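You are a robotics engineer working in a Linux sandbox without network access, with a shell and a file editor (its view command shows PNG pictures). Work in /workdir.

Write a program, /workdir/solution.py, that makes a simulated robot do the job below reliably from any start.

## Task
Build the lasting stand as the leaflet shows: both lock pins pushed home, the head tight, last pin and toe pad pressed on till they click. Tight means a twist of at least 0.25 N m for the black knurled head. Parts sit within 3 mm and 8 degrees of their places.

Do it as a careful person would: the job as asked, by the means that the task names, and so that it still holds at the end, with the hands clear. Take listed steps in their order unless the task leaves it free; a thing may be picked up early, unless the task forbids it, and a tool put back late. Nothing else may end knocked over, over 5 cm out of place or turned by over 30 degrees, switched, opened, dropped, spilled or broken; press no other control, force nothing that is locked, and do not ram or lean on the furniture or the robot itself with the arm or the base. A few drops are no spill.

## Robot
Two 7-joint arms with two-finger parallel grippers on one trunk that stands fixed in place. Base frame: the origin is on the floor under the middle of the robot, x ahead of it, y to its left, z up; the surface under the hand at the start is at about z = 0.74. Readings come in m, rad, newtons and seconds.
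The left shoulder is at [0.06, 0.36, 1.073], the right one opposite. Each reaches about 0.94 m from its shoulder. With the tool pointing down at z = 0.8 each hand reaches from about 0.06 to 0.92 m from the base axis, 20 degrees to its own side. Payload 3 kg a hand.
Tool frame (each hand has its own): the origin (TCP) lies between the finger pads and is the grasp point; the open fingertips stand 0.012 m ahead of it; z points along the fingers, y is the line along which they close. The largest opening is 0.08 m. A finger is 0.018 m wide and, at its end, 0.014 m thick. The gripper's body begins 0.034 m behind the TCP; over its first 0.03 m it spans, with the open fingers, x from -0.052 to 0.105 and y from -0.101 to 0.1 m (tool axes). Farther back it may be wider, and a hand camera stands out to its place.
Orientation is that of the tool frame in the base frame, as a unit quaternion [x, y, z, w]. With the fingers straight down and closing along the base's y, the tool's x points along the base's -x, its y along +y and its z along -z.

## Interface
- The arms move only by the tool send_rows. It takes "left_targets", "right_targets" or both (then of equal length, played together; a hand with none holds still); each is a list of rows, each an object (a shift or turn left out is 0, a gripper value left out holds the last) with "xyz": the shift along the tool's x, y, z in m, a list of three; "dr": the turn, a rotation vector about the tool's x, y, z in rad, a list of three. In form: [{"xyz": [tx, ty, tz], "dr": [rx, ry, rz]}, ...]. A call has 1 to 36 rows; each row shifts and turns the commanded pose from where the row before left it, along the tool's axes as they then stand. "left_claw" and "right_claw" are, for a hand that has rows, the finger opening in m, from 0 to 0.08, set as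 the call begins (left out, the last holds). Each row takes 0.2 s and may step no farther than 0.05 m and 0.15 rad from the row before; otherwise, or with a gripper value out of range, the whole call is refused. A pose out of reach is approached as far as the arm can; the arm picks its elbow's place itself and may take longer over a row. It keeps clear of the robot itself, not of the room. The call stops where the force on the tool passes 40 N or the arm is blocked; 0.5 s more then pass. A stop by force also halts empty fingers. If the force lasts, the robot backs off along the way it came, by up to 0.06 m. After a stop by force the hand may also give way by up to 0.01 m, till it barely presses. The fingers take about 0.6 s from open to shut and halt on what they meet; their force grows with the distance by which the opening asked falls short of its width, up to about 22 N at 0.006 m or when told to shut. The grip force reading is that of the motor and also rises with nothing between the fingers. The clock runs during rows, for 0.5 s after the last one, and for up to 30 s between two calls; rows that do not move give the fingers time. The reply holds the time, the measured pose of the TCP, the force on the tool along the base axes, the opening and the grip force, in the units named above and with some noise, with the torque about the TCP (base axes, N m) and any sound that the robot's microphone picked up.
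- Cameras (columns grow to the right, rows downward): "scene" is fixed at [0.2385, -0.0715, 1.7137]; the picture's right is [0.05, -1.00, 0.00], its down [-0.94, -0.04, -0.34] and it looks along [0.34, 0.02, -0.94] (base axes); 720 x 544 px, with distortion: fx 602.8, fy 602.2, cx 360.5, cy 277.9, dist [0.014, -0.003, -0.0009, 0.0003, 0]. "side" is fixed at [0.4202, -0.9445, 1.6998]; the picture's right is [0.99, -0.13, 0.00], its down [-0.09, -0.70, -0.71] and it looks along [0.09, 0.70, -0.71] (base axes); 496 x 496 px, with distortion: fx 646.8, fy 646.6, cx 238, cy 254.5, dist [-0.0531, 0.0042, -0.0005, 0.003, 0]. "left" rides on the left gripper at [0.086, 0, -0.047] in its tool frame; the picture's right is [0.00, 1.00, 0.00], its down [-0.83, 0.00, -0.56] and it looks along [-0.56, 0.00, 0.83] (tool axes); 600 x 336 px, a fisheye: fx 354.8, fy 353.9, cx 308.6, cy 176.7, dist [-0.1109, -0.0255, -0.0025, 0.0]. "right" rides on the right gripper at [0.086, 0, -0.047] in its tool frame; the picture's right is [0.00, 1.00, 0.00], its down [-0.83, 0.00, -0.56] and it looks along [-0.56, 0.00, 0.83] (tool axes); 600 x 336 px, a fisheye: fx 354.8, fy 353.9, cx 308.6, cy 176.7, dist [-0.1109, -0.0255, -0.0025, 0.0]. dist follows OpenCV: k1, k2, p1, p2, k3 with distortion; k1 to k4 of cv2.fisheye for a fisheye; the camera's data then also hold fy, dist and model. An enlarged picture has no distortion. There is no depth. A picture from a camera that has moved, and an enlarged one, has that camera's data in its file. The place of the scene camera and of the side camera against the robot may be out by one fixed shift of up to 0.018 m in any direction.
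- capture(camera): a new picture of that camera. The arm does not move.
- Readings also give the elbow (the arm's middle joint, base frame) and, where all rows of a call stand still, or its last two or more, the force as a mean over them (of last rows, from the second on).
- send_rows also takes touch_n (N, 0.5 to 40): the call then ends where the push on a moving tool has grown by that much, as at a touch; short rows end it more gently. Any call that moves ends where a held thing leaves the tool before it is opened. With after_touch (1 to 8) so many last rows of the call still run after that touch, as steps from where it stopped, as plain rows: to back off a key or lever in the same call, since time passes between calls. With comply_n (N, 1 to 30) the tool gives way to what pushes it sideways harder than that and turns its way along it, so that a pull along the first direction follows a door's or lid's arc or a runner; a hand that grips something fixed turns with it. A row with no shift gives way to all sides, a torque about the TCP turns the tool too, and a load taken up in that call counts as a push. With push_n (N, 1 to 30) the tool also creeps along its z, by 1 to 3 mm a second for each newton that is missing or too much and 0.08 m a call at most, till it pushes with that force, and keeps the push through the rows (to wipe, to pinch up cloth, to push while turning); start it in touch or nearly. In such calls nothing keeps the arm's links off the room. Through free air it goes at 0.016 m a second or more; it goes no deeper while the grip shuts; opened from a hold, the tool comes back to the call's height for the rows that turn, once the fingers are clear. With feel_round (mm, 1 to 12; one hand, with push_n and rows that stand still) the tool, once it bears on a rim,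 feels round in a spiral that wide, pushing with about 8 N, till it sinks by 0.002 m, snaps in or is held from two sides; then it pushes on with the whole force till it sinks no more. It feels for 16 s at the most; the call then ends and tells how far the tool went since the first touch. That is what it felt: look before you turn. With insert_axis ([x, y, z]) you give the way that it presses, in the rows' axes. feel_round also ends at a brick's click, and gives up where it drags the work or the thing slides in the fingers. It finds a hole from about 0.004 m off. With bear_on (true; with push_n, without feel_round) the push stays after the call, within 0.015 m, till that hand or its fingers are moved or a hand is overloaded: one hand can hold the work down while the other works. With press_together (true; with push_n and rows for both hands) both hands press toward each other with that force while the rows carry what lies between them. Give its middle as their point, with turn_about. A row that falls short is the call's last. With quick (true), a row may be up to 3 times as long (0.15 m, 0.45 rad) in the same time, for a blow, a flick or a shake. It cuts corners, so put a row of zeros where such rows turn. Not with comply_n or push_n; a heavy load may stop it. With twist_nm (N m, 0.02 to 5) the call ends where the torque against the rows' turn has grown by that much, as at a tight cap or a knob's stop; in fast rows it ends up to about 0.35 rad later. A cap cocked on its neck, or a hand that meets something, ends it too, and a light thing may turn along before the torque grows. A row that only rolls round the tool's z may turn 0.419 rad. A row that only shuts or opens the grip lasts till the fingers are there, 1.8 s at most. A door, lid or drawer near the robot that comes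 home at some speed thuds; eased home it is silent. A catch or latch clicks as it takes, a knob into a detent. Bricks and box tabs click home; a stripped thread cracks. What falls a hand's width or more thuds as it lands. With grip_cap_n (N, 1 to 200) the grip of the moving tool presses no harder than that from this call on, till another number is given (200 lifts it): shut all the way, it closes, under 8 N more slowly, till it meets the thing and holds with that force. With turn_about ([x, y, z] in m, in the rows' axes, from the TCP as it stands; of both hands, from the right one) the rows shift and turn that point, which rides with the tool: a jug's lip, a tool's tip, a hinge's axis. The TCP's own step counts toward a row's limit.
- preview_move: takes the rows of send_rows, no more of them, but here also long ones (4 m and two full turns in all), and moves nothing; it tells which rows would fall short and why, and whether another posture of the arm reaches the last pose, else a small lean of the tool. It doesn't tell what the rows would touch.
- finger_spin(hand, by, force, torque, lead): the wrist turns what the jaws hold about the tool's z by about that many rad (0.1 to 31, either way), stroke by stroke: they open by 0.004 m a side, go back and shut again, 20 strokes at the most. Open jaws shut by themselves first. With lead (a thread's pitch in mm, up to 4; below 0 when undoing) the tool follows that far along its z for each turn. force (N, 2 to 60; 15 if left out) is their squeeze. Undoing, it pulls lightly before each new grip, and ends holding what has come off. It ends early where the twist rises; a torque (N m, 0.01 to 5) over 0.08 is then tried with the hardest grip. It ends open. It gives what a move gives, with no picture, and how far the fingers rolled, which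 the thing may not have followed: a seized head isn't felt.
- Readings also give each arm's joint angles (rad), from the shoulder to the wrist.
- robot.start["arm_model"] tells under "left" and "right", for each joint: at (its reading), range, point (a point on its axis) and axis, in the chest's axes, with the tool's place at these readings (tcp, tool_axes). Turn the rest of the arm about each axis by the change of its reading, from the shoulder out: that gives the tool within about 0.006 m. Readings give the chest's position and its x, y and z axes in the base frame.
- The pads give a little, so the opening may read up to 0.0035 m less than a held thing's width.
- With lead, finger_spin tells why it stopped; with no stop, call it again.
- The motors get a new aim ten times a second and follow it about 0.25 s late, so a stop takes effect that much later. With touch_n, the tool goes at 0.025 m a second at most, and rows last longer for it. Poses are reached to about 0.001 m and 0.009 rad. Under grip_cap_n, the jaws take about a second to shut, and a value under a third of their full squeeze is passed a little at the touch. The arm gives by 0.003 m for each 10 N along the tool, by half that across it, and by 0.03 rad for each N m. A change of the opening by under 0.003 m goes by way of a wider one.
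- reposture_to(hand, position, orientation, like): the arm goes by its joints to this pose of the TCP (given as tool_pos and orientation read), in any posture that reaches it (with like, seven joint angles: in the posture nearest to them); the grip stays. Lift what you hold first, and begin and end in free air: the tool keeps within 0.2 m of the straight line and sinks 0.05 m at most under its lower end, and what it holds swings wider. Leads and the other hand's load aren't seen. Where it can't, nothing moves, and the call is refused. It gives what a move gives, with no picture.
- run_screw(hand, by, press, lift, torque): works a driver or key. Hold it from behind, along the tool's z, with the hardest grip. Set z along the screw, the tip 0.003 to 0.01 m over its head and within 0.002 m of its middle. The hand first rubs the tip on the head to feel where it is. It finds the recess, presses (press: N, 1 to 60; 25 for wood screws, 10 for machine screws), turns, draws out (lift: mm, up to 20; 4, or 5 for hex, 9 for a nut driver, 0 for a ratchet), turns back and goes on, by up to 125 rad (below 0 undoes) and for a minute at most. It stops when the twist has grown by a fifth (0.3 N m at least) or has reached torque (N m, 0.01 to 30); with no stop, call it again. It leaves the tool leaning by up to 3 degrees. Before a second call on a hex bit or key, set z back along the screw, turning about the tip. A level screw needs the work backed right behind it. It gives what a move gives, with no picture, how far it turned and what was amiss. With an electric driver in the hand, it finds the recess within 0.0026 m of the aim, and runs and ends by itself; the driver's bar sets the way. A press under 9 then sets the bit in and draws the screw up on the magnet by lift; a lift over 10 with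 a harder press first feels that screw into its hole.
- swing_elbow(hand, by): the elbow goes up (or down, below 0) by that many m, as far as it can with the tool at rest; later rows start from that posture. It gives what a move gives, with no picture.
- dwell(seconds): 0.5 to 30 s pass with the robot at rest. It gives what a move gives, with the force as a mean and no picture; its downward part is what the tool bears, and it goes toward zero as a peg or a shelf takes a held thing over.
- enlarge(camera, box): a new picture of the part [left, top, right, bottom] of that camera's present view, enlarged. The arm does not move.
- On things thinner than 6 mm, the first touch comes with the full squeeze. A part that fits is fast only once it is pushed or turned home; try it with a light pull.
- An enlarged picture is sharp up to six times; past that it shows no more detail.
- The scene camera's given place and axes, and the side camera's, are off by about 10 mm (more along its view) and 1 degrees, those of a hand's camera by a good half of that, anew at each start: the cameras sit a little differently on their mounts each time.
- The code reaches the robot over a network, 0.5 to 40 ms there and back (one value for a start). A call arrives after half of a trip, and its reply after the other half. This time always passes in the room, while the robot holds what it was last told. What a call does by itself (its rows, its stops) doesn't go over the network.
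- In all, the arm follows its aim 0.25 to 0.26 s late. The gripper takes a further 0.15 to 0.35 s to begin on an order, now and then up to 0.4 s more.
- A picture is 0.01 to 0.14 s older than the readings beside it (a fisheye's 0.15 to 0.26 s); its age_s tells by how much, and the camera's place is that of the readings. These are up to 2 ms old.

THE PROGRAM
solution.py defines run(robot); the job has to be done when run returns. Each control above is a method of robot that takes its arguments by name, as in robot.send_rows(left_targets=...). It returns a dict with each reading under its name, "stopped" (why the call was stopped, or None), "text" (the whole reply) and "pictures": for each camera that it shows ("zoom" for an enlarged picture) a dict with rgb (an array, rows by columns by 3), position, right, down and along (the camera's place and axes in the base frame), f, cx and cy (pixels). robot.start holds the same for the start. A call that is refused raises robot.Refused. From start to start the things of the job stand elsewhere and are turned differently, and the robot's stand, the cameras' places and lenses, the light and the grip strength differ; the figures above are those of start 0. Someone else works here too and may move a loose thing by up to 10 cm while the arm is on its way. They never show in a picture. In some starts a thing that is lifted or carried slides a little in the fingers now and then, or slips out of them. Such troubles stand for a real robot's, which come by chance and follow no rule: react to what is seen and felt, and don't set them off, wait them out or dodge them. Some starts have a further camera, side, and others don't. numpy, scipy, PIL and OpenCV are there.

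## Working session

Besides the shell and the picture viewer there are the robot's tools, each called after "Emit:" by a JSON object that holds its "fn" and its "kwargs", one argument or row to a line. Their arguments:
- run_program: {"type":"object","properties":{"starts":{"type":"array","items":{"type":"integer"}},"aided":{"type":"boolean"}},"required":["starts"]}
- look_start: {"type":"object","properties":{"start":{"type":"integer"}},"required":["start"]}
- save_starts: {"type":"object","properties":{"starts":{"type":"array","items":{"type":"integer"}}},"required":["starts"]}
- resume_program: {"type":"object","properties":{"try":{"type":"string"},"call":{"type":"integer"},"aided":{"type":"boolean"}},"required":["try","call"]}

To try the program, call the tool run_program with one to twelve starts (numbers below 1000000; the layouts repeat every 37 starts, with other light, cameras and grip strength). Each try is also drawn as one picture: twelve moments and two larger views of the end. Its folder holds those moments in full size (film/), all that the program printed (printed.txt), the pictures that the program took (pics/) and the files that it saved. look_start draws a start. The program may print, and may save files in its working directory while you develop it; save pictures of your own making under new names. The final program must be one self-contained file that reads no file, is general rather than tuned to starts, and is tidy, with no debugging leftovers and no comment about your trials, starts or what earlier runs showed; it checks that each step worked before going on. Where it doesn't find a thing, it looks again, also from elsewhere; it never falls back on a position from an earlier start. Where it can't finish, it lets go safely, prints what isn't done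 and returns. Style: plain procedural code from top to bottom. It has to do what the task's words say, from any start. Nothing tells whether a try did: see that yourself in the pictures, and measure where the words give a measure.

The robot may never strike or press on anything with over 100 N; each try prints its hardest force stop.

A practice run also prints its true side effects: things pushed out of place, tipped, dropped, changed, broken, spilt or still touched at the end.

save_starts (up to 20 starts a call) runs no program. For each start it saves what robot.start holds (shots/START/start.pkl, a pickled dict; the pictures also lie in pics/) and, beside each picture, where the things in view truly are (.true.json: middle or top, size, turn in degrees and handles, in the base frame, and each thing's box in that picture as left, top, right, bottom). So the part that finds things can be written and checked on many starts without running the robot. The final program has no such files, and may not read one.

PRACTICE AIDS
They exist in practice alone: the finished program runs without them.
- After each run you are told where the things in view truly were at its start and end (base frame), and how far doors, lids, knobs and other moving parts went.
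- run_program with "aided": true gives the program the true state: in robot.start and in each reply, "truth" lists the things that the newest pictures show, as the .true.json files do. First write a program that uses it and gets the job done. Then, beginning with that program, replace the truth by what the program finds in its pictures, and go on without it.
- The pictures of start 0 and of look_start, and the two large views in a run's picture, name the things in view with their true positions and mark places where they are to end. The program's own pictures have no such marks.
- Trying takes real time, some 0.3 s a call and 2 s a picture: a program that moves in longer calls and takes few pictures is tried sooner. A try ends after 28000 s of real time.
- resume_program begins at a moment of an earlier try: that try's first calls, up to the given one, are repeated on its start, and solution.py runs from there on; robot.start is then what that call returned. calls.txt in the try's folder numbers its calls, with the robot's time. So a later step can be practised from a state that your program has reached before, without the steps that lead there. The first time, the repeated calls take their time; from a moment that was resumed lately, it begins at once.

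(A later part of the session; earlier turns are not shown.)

View /tmp/m2.png

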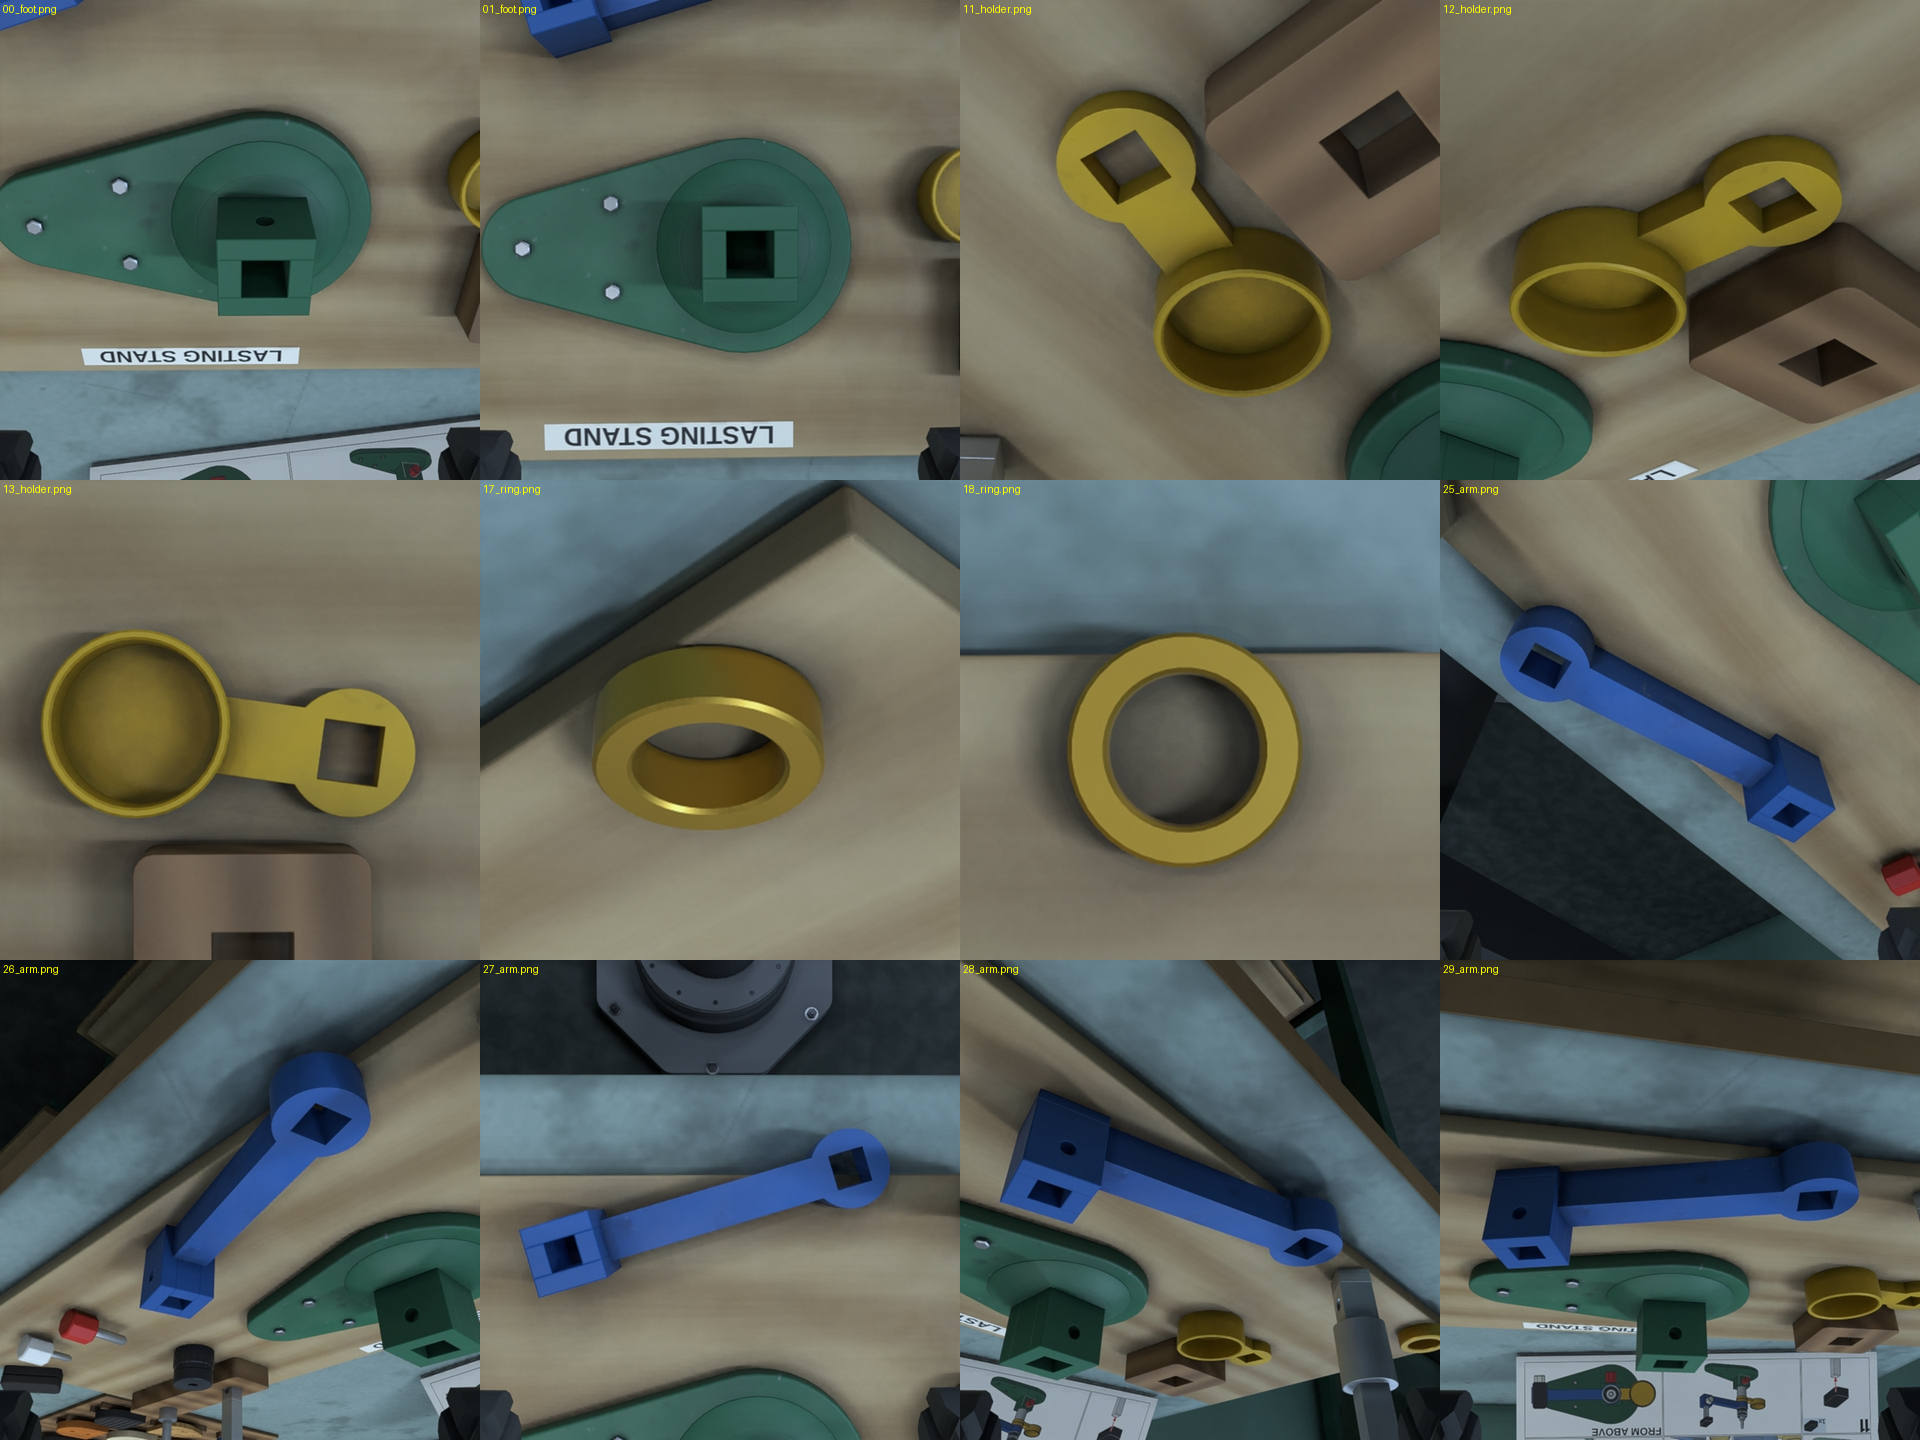

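View /tmp/m3.png

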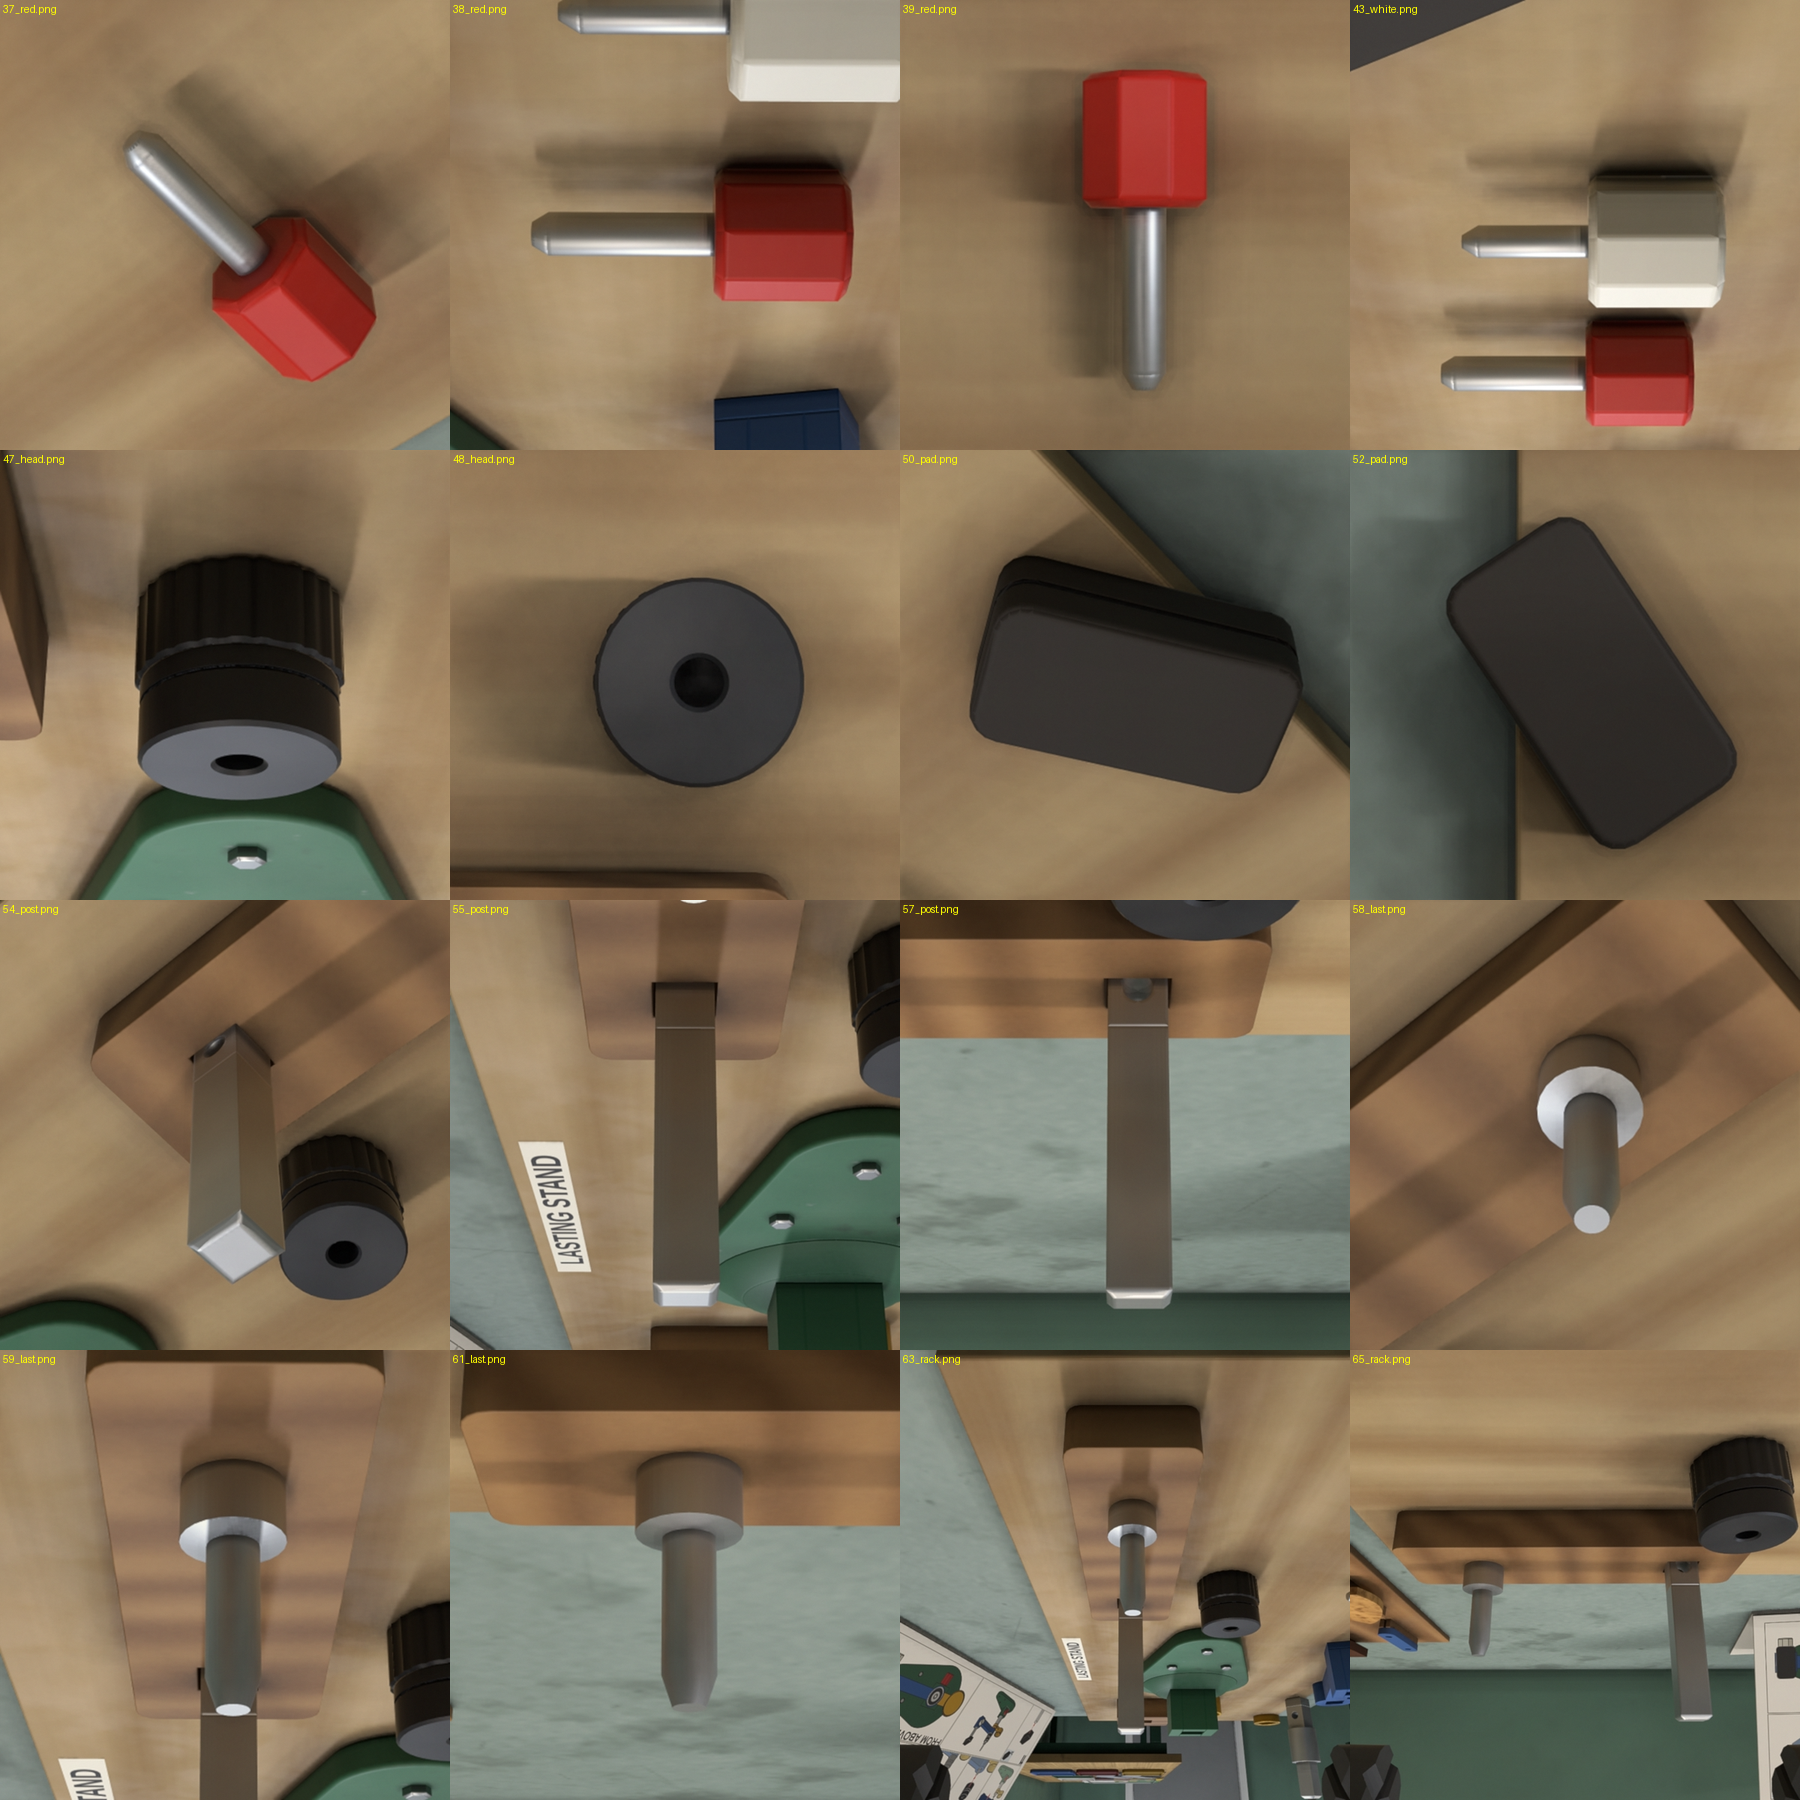

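```bash
cd /workdir; python3 -c "
import cv2,scipy,numpy;print(cv2.__version__,scipy.__version__,numpy.__version__)"
mkdir -p dev/src; cat > dev/e0.py <<'E'
import cv2, numpy as np
from scipy.spatial import ConvexHull, cKDTree
from scipy.spatial.transform import Rotation
X,Y,Z=np.eye(3)
def unit(v): return v/np.maximum(np.linalg.norm(v,axis=-1,keepdims=True),1e-12)
def pose(place=(0,0,0),turn=(0,0,0)):
    T=np.eye(4); turn=np.asarray(turn,float)
    T[:3,:3]=turn if turn.ndim==2 else cv2.Rodrigues(turn)[0]
    T[:3,3]=place; return T
inv=np.linalg.inv
def apply(T,p): return np.asarray(p)@T[:3,:3].T+T[:3,3]
def circle(r,z,at=(0,0),n=36):
    a=(np.arange(n)+.5)*2*np.pi/n
    return np.c_[at[0]+r*np.cos(a),at[1]+r*np.sin(a),np.full(n,z)]
def oblong(w,l,z,at=(0,0),r=0):
    a=np.linspace(0,np.pi/2,7 if r else 1)
    return np.array([[at[0]+sx*(w/2-r)+r*np.cos(b+k*np.pi/2),at[1]+sy*(l/2-r)+r*np.sin(b+k*np.pi/2),z] for k,(sx,sy) in enumerate([(1,1),(-1,1),(-1,-1),(1,-1)]) for b in a])
def square(w,z,at=(0,0)): return oblong(w,w,z,at)
def along_x(p): return p[:,[2,0,1]]
def model(solids,rims=(),step=1.5):
    hulls=[ConvexHull(np.vstack(s)) for s in solids]
    planes=[np.unique(h.equations.round(6),axis=0) for h in hulls]
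    segs=[]
    for k,h in enumerate(hulls):
        for i,(tri,nb) in enumerate(zip(h.simplices,h.neighbors)):
            for c,j in enumerate(nb):
                n1,n2=h.equations[i,:3],h.equations[j,:3]
                if j>i and n1@n2<.9999:
                    segs.append((h.points[tri[c-1]],h.points[tri[c-2]],n1,n2,n1@n2<.85,k))
    for o,n in rims:
        segs+=[(a,b,n,n,True,-1) for a,b in zip(o,np.roll(o,1,0))]
    rows=[]
    for a,b,n1,n2,sharp,k in segs:
        L=np.linalg.norm(b-a); n=int(np.ceil(L/step))
        rows+=[np.r_[a+(b-a)*(i+.5)/n,(b-a)/L,n1,n2,sharp,L/n,k] for i in range(n)]
    rows=np.array(rows)
    for k,pl in enumerate(planes):
        rows=rows[(rows[:,14]==k)|(rows[:,14]<0)|((rows[:,:3]@pl[:,:3].T+pl[:,3]).max(1)>.01)]
    return dict(p=rows[:,:3]/1000,d=rows[:,3:6],n1=rows[:,6:9],n2=rows[:,9:12],sharp=rows[:,12]>0,w=rows[:,13],planes=[pl*[1,1,1,.001] for pl in planes],corners=[h.points[h.vertices]/1000 for h in hulls])
def hidden(p,eye,planes):
    out=np.zeros(len(p),bool)
    for pl in planes:
        a=p@pl[:,:3].T+pl[:,3]+1e-4; b=pl[:,:3]@eye+pl[:,3]+1e-4
        t=a/(a-b+1e-15)
        out|=np.where(a>b,t,0).max(1).clip(0)<np.where(a<=b,t,1).min(1).clip(None,1)
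    return out
def visible(m,eye):
    v=eye-m['p']; f1=(v*m['n1']).sum(1)>0; f2=(v*m['n2']).sum(1)>0
    i=np.flatnonzero((f1!=f2)|(f1&m['sharp']))
    return i[~hidden(m['p'][i],eye,m['planes'])]
def edgels(rgb,low=.012):
    im=cv2.GaussianBlur(np.log(rgb.astype(np.float32)+25),(0,0),1.0)
    gx=cv2.Scharr(im,-1,1,0,scale=1/32); gy=cv2.Scharr(im,-1,0,1,scale=1/32)
    a,b,c=(gx*gx).mean(2),(gx*gy).mean(2),(gy*gy).mean(2)
    mag=np.sqrt(a+c); a,b,c=[cv2.GaussianBlur(q,(0,0),1.0) for q in(a,b,c)]
    ang=.5*np.arctan2(2*b,a-c); nx,ny=np.cos(ang),np.sin(ang)
    v,u=np.indices(mag.shape,np.float32)
    f=lambda k:cv2.remap(mag,u+k*nx,v+k*ny,cv2.INTER_LINEAR,borderValue=1)
    m0,m1=f(-1),f(1)
    ok=(mag>m0)&(mag>=m1)&(mag-np.minimum(f(-3),f(3))>low)
    t=.5*(m0-m1)[ok]/(m0+m1-2*mag)[ok]; n=np.c_[nx[ok],ny[ok]]
    return np.c_[u[ok],v[ok]]+t[:,None]*n,n,mag[ok]
def key(uv,n,lam=6): return np.c_[uv,lam*(n[:,0]**2-n[:,1]**2),lam*2*n[:,0]*n[:,1]]
def mkview(pic):
    R=np.c_[pic['right'],pic['down'],pic['along']]; R=Rotation.from_matrix(R).as_matrix()
    uv,n,g=edgels(pic['rgb'])
    return dict(T=pose(pic['position'],R),f=pic['f'],c=np.array([pic['cx'],pic['cy']]),rgb=pic['rgb'],uv=uv,n=n,g=g,tree=cKDTree(key(uv,n)))
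def proj(v,pc): return pc[...,:2]/pc[...,2:]*v['f']+v['c']
def match(v,m,C):
    i=visible(m,inv(C)[:3,3]); pc=apply(C,m['p'][i]); uv=proj(v,pc)
    H,W=v['rgb'].shape[:2]
    ok=(uv>3).all(1)&(uv<[W-4,H-4]).all(1)&(pc[:,2]>0.01); i,pc,uv=i[ok],pc[ok],uv[ok]
    d=unit(proj(v,pc+1e-4*m['d'][i]@C[:3,:3].T)-uv); n=np.c_[-d[:,1],d[:,0]]
    dist,j=v['tree'].query(key(uv,n))
    return i,uv,n,v['uv'][j],dist
def draw(v,m,C,im=None,s=1):
    im=cv2.resize(v['rgb'],None,fx=s,fy=s,interpolation=cv2.INTER_CUBIC) if im is None else im
    i,uv,n,e,dist=match(v,m,C)
    for p,q,d in zip(uv,n,np.abs(((uv-e)*n).sum(1))+(dist>3)*3):
        c=(0,255,0) if d<1 else (255,0,255)
        cv2.circle(im,tuple(np.round(((p+.5)*s-.5)*16).astype(int)),10,c,-1,cv2.LINE_AA,4)
    return im
def sheet(ims,out,cols=4,scale=1):
    h=max(i.shape[0] for i in ims);w=max(i.shape[1] for i in ims)
    W=np.zeros((h*((len(ims)+cols-1)//cols),w*cols,3),np.uint8)
    for k,i in enumerate(ims): W[h*(k//cols):h*(k//cols)+i.shape[0],w*(k%cols):w*(k%cols)+i.shape[1]]=i
    cv2.imwrite(out,cv2.resize(W[...,::-1],None,fx=scale,fy=scale,interpolation=cv2.INTER_AREA))
E
cat > dev/ba.py <<'E'
import pickle,sys
from e0 import *
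from scipy.optimize import least_squares
np.set_printoptions(precision=4,suppress=True,linewidth=150)
sh=pickle.load(open('geo0.pkl','rb'))
V=[mkview(s['pic']) for s in sh]
for h in('left','right'):
    M=np.array([inv(s['tool'])@v['T'] for s,v in zip(sh,V) if s['hand']==h]); print(M.mean(0)[:3],M.std(0)[:3])
ims=[]
for k in [1,8,20,23,25,47,57,59]:
    im=np.zeros((600,600,3),np.uint8); u=V[k]['uv'].round().astype(int); im[u[:,1],u[:,0]]=np.clip(V[k]['g']*5000,0,255)[:,None]; ims.append(im)
sheet(ims,'/tmp/m.png',4,.8)
# hand-picked socket corners in left views: top outer (-x,+y), (-x,-y), (+x,+y), (+x,-y); inner (-x,+y); base (-x,+y); hole
obs={7:{0:(42,385),2:(312,203),3:(529,416),1:(268,571),4:(166,394)},8:{0:(292,283),1:(49,432),2:(536,427),3:(293,545),4:(292,362),5:(288,40),6:(167,260)},
9:{1:(306,284),0:(531,434),3:(45,423),2:(278,546),4:(410,432),6:(420,263),5:(508,205)},10:{1:(142,935),0:(506,967-600),3:(105,498),2:(418,519),4:(394,404),5:(485,114),6:(324,245)},
1:{0:((797-480)/.8,207/.8),1:((703-480)/.8,207/.8),2:((797-480)/.8,301/.8),3:((704-480)/.8,301/.8)}}
obs[10][1]=(142,335)
def res(x):
    E=pose(x[:3],x[3:6]);P=x[6:].reshape(-1,3)
    return np.concatenate([proj(V[k],apply(inv(V[k]['T']@E),P[j]))-u for k,o in obs.items() for j,u in o.items()])
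r=least_squares(res,np.r_[np.zeros(6),np.tile([.625,.015,.81],7)],x_scale=.01)
print(r.x[:6],r.x[6:].reshape(-1,3)-[.625,.015,.754],r.fun.std())
E
cd dev; python3 ba.py
```

```text
4.12.0 1.16.1 2.3.5
[[ 0.0007 -0.8268 -0.5624  0.0857]
 [ 1.      0.0003  0.0008  0.    ]
 [-0.0004 -0.5624  0.8268 -0.0478]] [[0.0008 0.0004 0.0005 0.0003]
 [0.     0.0009 0.0009 0.0002]
 [0.001  0.0005 0.0004 0.0002]]
[[ 0.0009 -0.8269 -0.5623  0.0861]
 [ 1.      0.0006  0.0007  0.0005]
 [-0.0003 -0.5623  0.8269 -0.0466]] [[0.0008 0.0005 0.0007 0.0013]
 [0.     0.001  0.0008 0.0008]
 [0.001  0.0007 0.0005 0.0005]]
[-0.0006 -0.0017 -0.008   0.0099  0.0096  0.0103] [[-0.0226  0.0234  0.0623]
 [-0.0229 -0.0225  0.0624]
 [ 0.0232  0.0232  0.0625]
 [ 0.023  -0.0228  0.0623]
 [-0.0111  0.0117  0.0625]
 [-0.0227  0.0236  0.0224]
 [-0.0228  0.0005  0.0463]] 0.968512767545123
```

View /tmp/m.png

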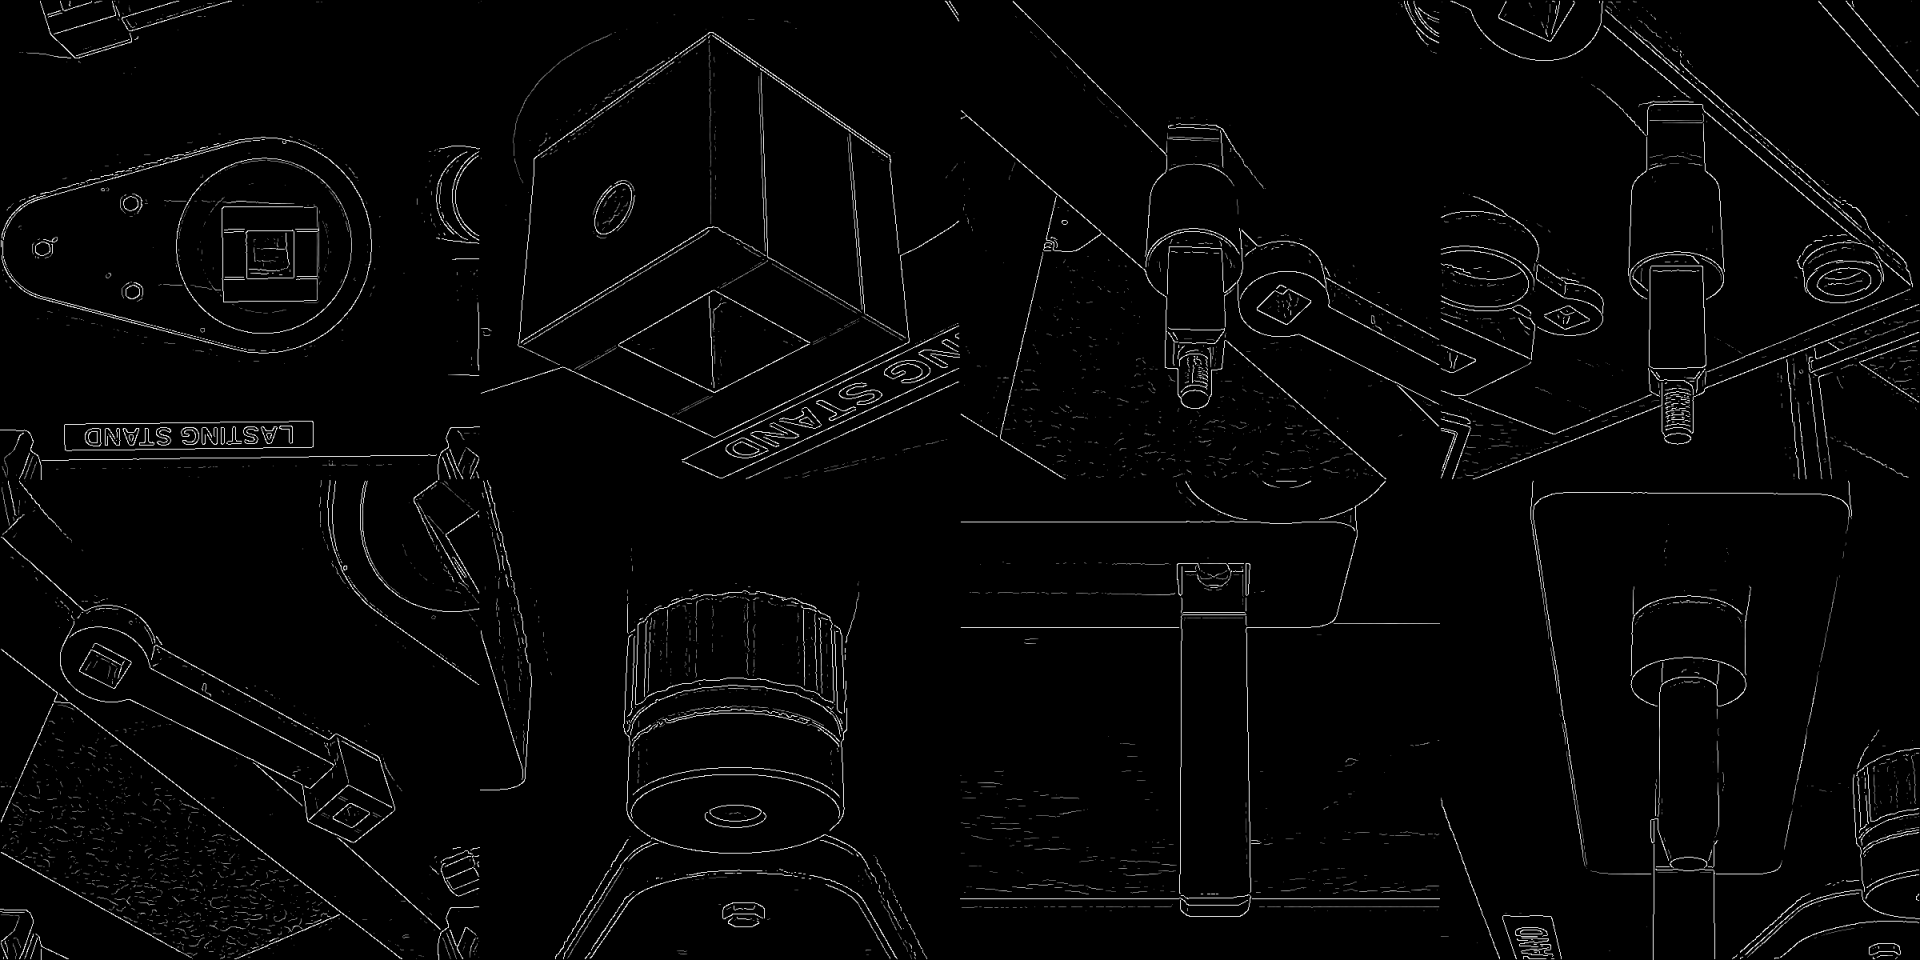

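```bash
cd /workdir/dev; cat > ba2.py <<'E'
import pickle,sys
from e0 import *
np.set_printoptions(precision=2,suppress=True,linewidth=150)
sh=pickle.load(open('geo0.pkl','rb'))
for h in('left','right'):
    A=[];b=[];P=[]
    for s in sh:
        if s['hand']!=h: continue
        pic=s['pic'];R=np.c_[pic['right'],pic['down'],pic['along']]
        A.append(np.c_[s['tool'][:3,:3],np.eye(3)]); b.append(pic['position']-s['tool'][:3,3]);P.append(s['tool'][:3,3])
    A=np.vstack(A);b=np.concatenate(b);x=np.linalg.lstsq(A,b)[0]; print(x*1e3,((A@x-b)*1e3).reshape(-1,3).std(0))
for i in range(12):
    s=pickle.load(open(f'../shots/{i}/start.pkl','rb'))
    print([ (s['pictures'][h]['position']-s[h+'_tool_pos'])*1e3 for h in('left','right')],[s['pictures'][h]['along']*1e3 for h in('left','right')],[(np.array(s['arm_model'][h]['tcp'])+[0,0,1.073]-s[h+'_tool_pos'])*1e3 for h in('left','right')])
E
python3 ba2.py | sed 's/array//g'
```

```text
[ 85.79  -0.05 -47.36   0.11   0.1    0.46] [0.16 0.21 0.2 ]
[ 85.82  -0.05 -47.38  -1.39   0.98  -0.85] [0.15 0.13 0.17]
[([-85.2,   0.2,  47.9]), ([-87.1,   1.1,  46.5])] [([ 562.6,    0.8, -826.8]), ([ 562.4,    0.8, -826.9])] [([ 0.3, -0.2,  0. ]), ([-0.1, -0.1,  0. ])]
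[([-85.4,  -0.1,  47.6]), ([-85.9,   1.4,  47. ])] [([ 562.5,    2.4, -826.9]), ([ 562.3,    2.3, -826.9])] [([0.1, 0. , 0. ]), ([-0.1,  0.3,  0.1])]
[([-85.8,  -0.1,  47.6]), ([-84.3,   0.4,  46.7])] [([ 562.4,    0.6, -826.9]), ([ 561.9,    0.1, -827.2])] [([ 0.1, -0.4,  0.1]), ([ 0.1, -0.1, -0.2])]
[([-85.6,   0.2,  47.6]), ([-84.9,   0.8,  46.7])] [([ 562.2,    1.4, -827. ]), ([ 562.4,    1.2, -826.9])] [([ 0.1, -0.1,  0. ]), ([-0.2, -0.2,  0.1])]
[([-85.9,   0.3,  47.8]), ([-85.6,  -1.8,  46.4])] [([ 562.7,    0. , -826.6]), ([ 562.6,   -0.2, -826.7])] [([0.2, 0. , 0. ]), ([ 0. , -0.3,  0. ])]
[([-85.5,   0.4,  47.9]), ([-87.9,   0.1,  46.3])] [([ 560.2,   -2.2, -828.3]), ([ 560.6,   -1.5, -828.1])] [([ 0. ,  0.3, -0. ]), ([-0.2,  0.2, -0.1])]
[([-85.5,   0. ,  47.8]), ([-86.6,  -1.4,  46.7])] [([ 562.8,   -0.7, -826.6]), ([ 562.5,   -1. , -826.8])] [([0.1, 0. , 0.1]), ([ 0. , -0.1,  0. ])]
[([-85.7,   0.3,  47.8]), ([-84.5,  -0.2,  46.8])] [([ 561.9,   -0.2, -827.2]), ([ 561.8,   -0.4, -827.2])] [([0.1, 0.2, 0.1]), ([0., 0., 0.])]
[([-86. ,   0.3,  47.8]), ([-85. ,  -0.7,  46.7])] [([ 563. ,    2.4, -826.5]), ([ 562.7,    2.5, -826.6])] [([0. , 0.1, 0.2]), ([0. , 0.1, 0. ])]
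[([-85.6,  -0.1,  47.7]), ([-84.7,  -0.3,  46.6])] [([ 562. ,    1. , -827.2]), ([ 561.9,    1.1, -827.2])] [([ 0.3, -0.4,  0. ]), ([-0.1, -0.1, -0.1])]
[([-86. ,   0. ,  47.8]), ([-85.7,  -1.1,  46.9])] [([ 563.3,    1.5, -826.3]), ([ 562.9,    1.6, -826.6])] [([-0.1,  0. ,  0.2]), ([ 0.2, -0.1,  0.1])]
[([-85.8,  -0.1,  47.9]), ([-84.7,   0.3,  46.4])] [([ 560.1,    0.6, -828.4]), ([ 560.4,    0.9, -828.2])] [([ 0.1, -0.2,  0.1]), ([-0.1, -0.3, -0.3])]
```

```bash
cd /workdir/dev; cat > shapefit.py <<'E'
import pickle,sys
from e0 import *
np.set_printoptions(precision=2,suppress=True,linewidth=150)
MOUNT=np.array([.0858,0,-.04737])
def load(f):
    sh=pickle.load(open(f,'rb')); V=[]
    for s in sh:
        v=mkview(s['pic']); v['T'][:3,3]=apply(s['tool'],MOUNT); v.update(name=s['name'],hand=s['hand'],tool=s['tool'],s=s); V.append(v)
    return V
def shapefit(build,par,T,views,E,fitE=False,dof=[1,1,1,1,1,1],sig=(20,12,8,5,3,2,1.5,1,1,1),freeze=3):
    """E: hand -> [eye 6, bias 3]"""
    par=dict(par);names=list(par);hands=sorted(E)
    cam=lambda v,e:pose(e[6:9])@v['T']@pose(e[:3],e[3:6])
    for it,s in enumerate(sig):
        m=build(**par); dP=[]
        ky=lambda m:np.c_[m['p'],(m['n1']+m['n2'])*.01,np.abs(m['d'])*.01]
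        for n in names:
            m2=build(**{**par,n:par[n]+.004}); d,j=cKDTree(ky(m2)).query(ky(m)); q=(m2['p'][j]-m['p'])/.004
            q-=m['d']*(q*m['d']).sum(1,keepdims=True)
            q[np.linalg.norm(q,axis=1)>.005]=0; dP.append(q)
        for rep in range(3):
            J=[];r=[];w=[];sc=[]
            for v in views:
                e=E[v['hand']];T0=v['tool']@T if v.get('held') else T;C=inv(cam(v,e))@T0
                i,uv,n,ed,dist=match(v,m,C); p=m['p'][i]
                f=lambda C,p:((proj(v,apply(C,p))-uv)*n).sum(1)
                cols=[f(C@pose(x[:3],x[3:]*20),p)/1e-5*1e-3*k for x,k in zip(np.eye(6)*1e-5,dof)]
                cols+=[f(C,p+q[i]*.01)/.01*(it>=freeze) for q in dP]
                for h in hands:
                    for k,x in enumerate(np.eye(9)*1e-5):
                        cols.append(f(inv(cam(v,e+x))@T0,p)*100 if fitE and h==v['hand'] and (k<6 or h=='right') else np.zeros(len(p)))
                J.append(np.array(cols).T); r.append(((ed-uv)*n).sum(1)); w.append(m['w'][i]/(1+(r[-1]/s)**2)**2*(dist<3+2*s))
                sc.append((m['w'][i]*(np.abs(r[-1])<1)*(dist<3)).sum()/max(m['w'][i].sum(),1))
            J=np.vstack(J);r=np.concatenate(r);w=np.concatenate(w)
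            x=np.linalg.solve(J.T@(J*w[:,None])+np.diag([.1]*6+[10]*len(names)+[.01]*9*len(hands)),J.T@(w*r))
            T=T@pose(x[:3]*1e-3,x[3:6]*20e-3)
            for n,d in zip(names,x[6:]): par[n]+=d/3*1.5 if False else (d if rep==0 else 0)
            for k,h in enumerate(hands): E[h]=E[h]+x[6+len(names)+9*k:][:9]*1e-3
            if rep==0:
                m=dict(m,p=m['p']+sum(q*d for q,d in zip(dP,x[6:]))); dP=[q*0 for q in dP]
    print({k:round(float(v),2) for k,v in par.items()},T[:3,3]*1e3,np.degrees(Rotation.from_matrix(T[:3,:3]).as_rotvec()),np.array(sc))
    m=build(**par)
    return par,T,[draw(v,m,inv(cam(v,E[v['hand']]))@(v['tool']@T if v.get('held') else T)) for v in views]
def rz(d): return [0,0,np.radians(d)]
E
cat > f1.py <<'E'
from shapefit import *
V=load('geo0.pkl')
def foot(w=46,wi=23,z0=22,hz=46,hr=4.5,R=62,r=30,L=120,t=12,t2=14,c=2,R2=49):
    return model([[square(w,z0),square(w,62)],[circle(R,0),circle(r,0,(0,-L)),circle(R,t),circle(r,t,(0,-L)),circle(R-c,t2),circle(r-c,t2,(0,-L))]],[(square(wi,62),Z),(along_x(circle(hr,-w/2,(0,hz))),-X),(circle(R2,t2),Z)],1.37)
E={'left':np.array([-.0006,-.0017,-.008,.0099,.0096,.0103,0,0,0]),'right':np.zeros(9)}
par=dict(w=46,wi=23,z0=22,hz=46,hr=4.5,R=62,r=30,L=120,t=12,t2=14,c=2,R2=49)
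par,T,ims=shapefit(foot,par,pose([.625,.015,.754]),V[:11],E,True,sig=(5,3,3,2,2,1.5,1,1,1),freeze=0)
print(E)
E['right']=E['left'].copy()
par,T,ims=shapefit(foot,par,T,V[:11]+V[30:37],E,True,sig=(30,20,15,10,7,5,3,2,1.5,1,1,1),freeze=8)
print({k:v*1e3 for k,v in E.items()})
pickle.dump(E,open('E0.pkl','wb'))
sheet([ims[k] for k in(1,2,8,11,13,16)],'/tmp/m.png',3)
E
time python3 f1.py
```

```text
{'w': 46.3, 'wi': 22.93, 'z0': 21.42, 'hz': 45.71, 'hr': 4.56, 'R': 62.39, 'r': 29.87, 'L': 121.59, 't': 10.68, 't2': 10.87, 'c': 0.11, 'R2': 50.77} [624.74  15.3  754.21] [0.05 0.06 0.22] [0.96 0.86 0.86 0.88 0.91 0.81 0.82 0.44 0.71 0.38 0.57]
{'left': array([-0.  , -0.  , -0.01,  0.01,  0.02,  0.  ,  0.  ,  0.  ,  0.  ]), 'right': array([0., 0., 0., 0., 0., 0., 0., 0., 0.])}
{'w': 46.5, 'wi': 23.01, 'z0': 21.19, 'hz': 45.66, 'hr': 4.55, 'R': 62.84, 'r': 30.19, 'L': 122.06, 't': 10.02, 't2': 10.63, 'c': 0.24, 'R2': 50.99} [624.72  15.33 754.33] [-0.01 -0.03  0.34] [0.96 0.9  0.85 0.91 0.91 0.82 0.86 0.39 0.68 0.61 0.49 0.89 0.83 0.81 0.86 0.92 0.91 0.78]
{'left': array([ -2.29,  -2.46, -11.11,   7.01,  16.55,  -0.25,   0.  ,   0.  ,   0.  ]), 'right': array([-3.66, -2.15, -7.98, -2.72,  5.29, -5.09, -0.08, -0.27,  0.07])}
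real	0m18.101s
user	0m32.312s
sys	0m0.502s
```

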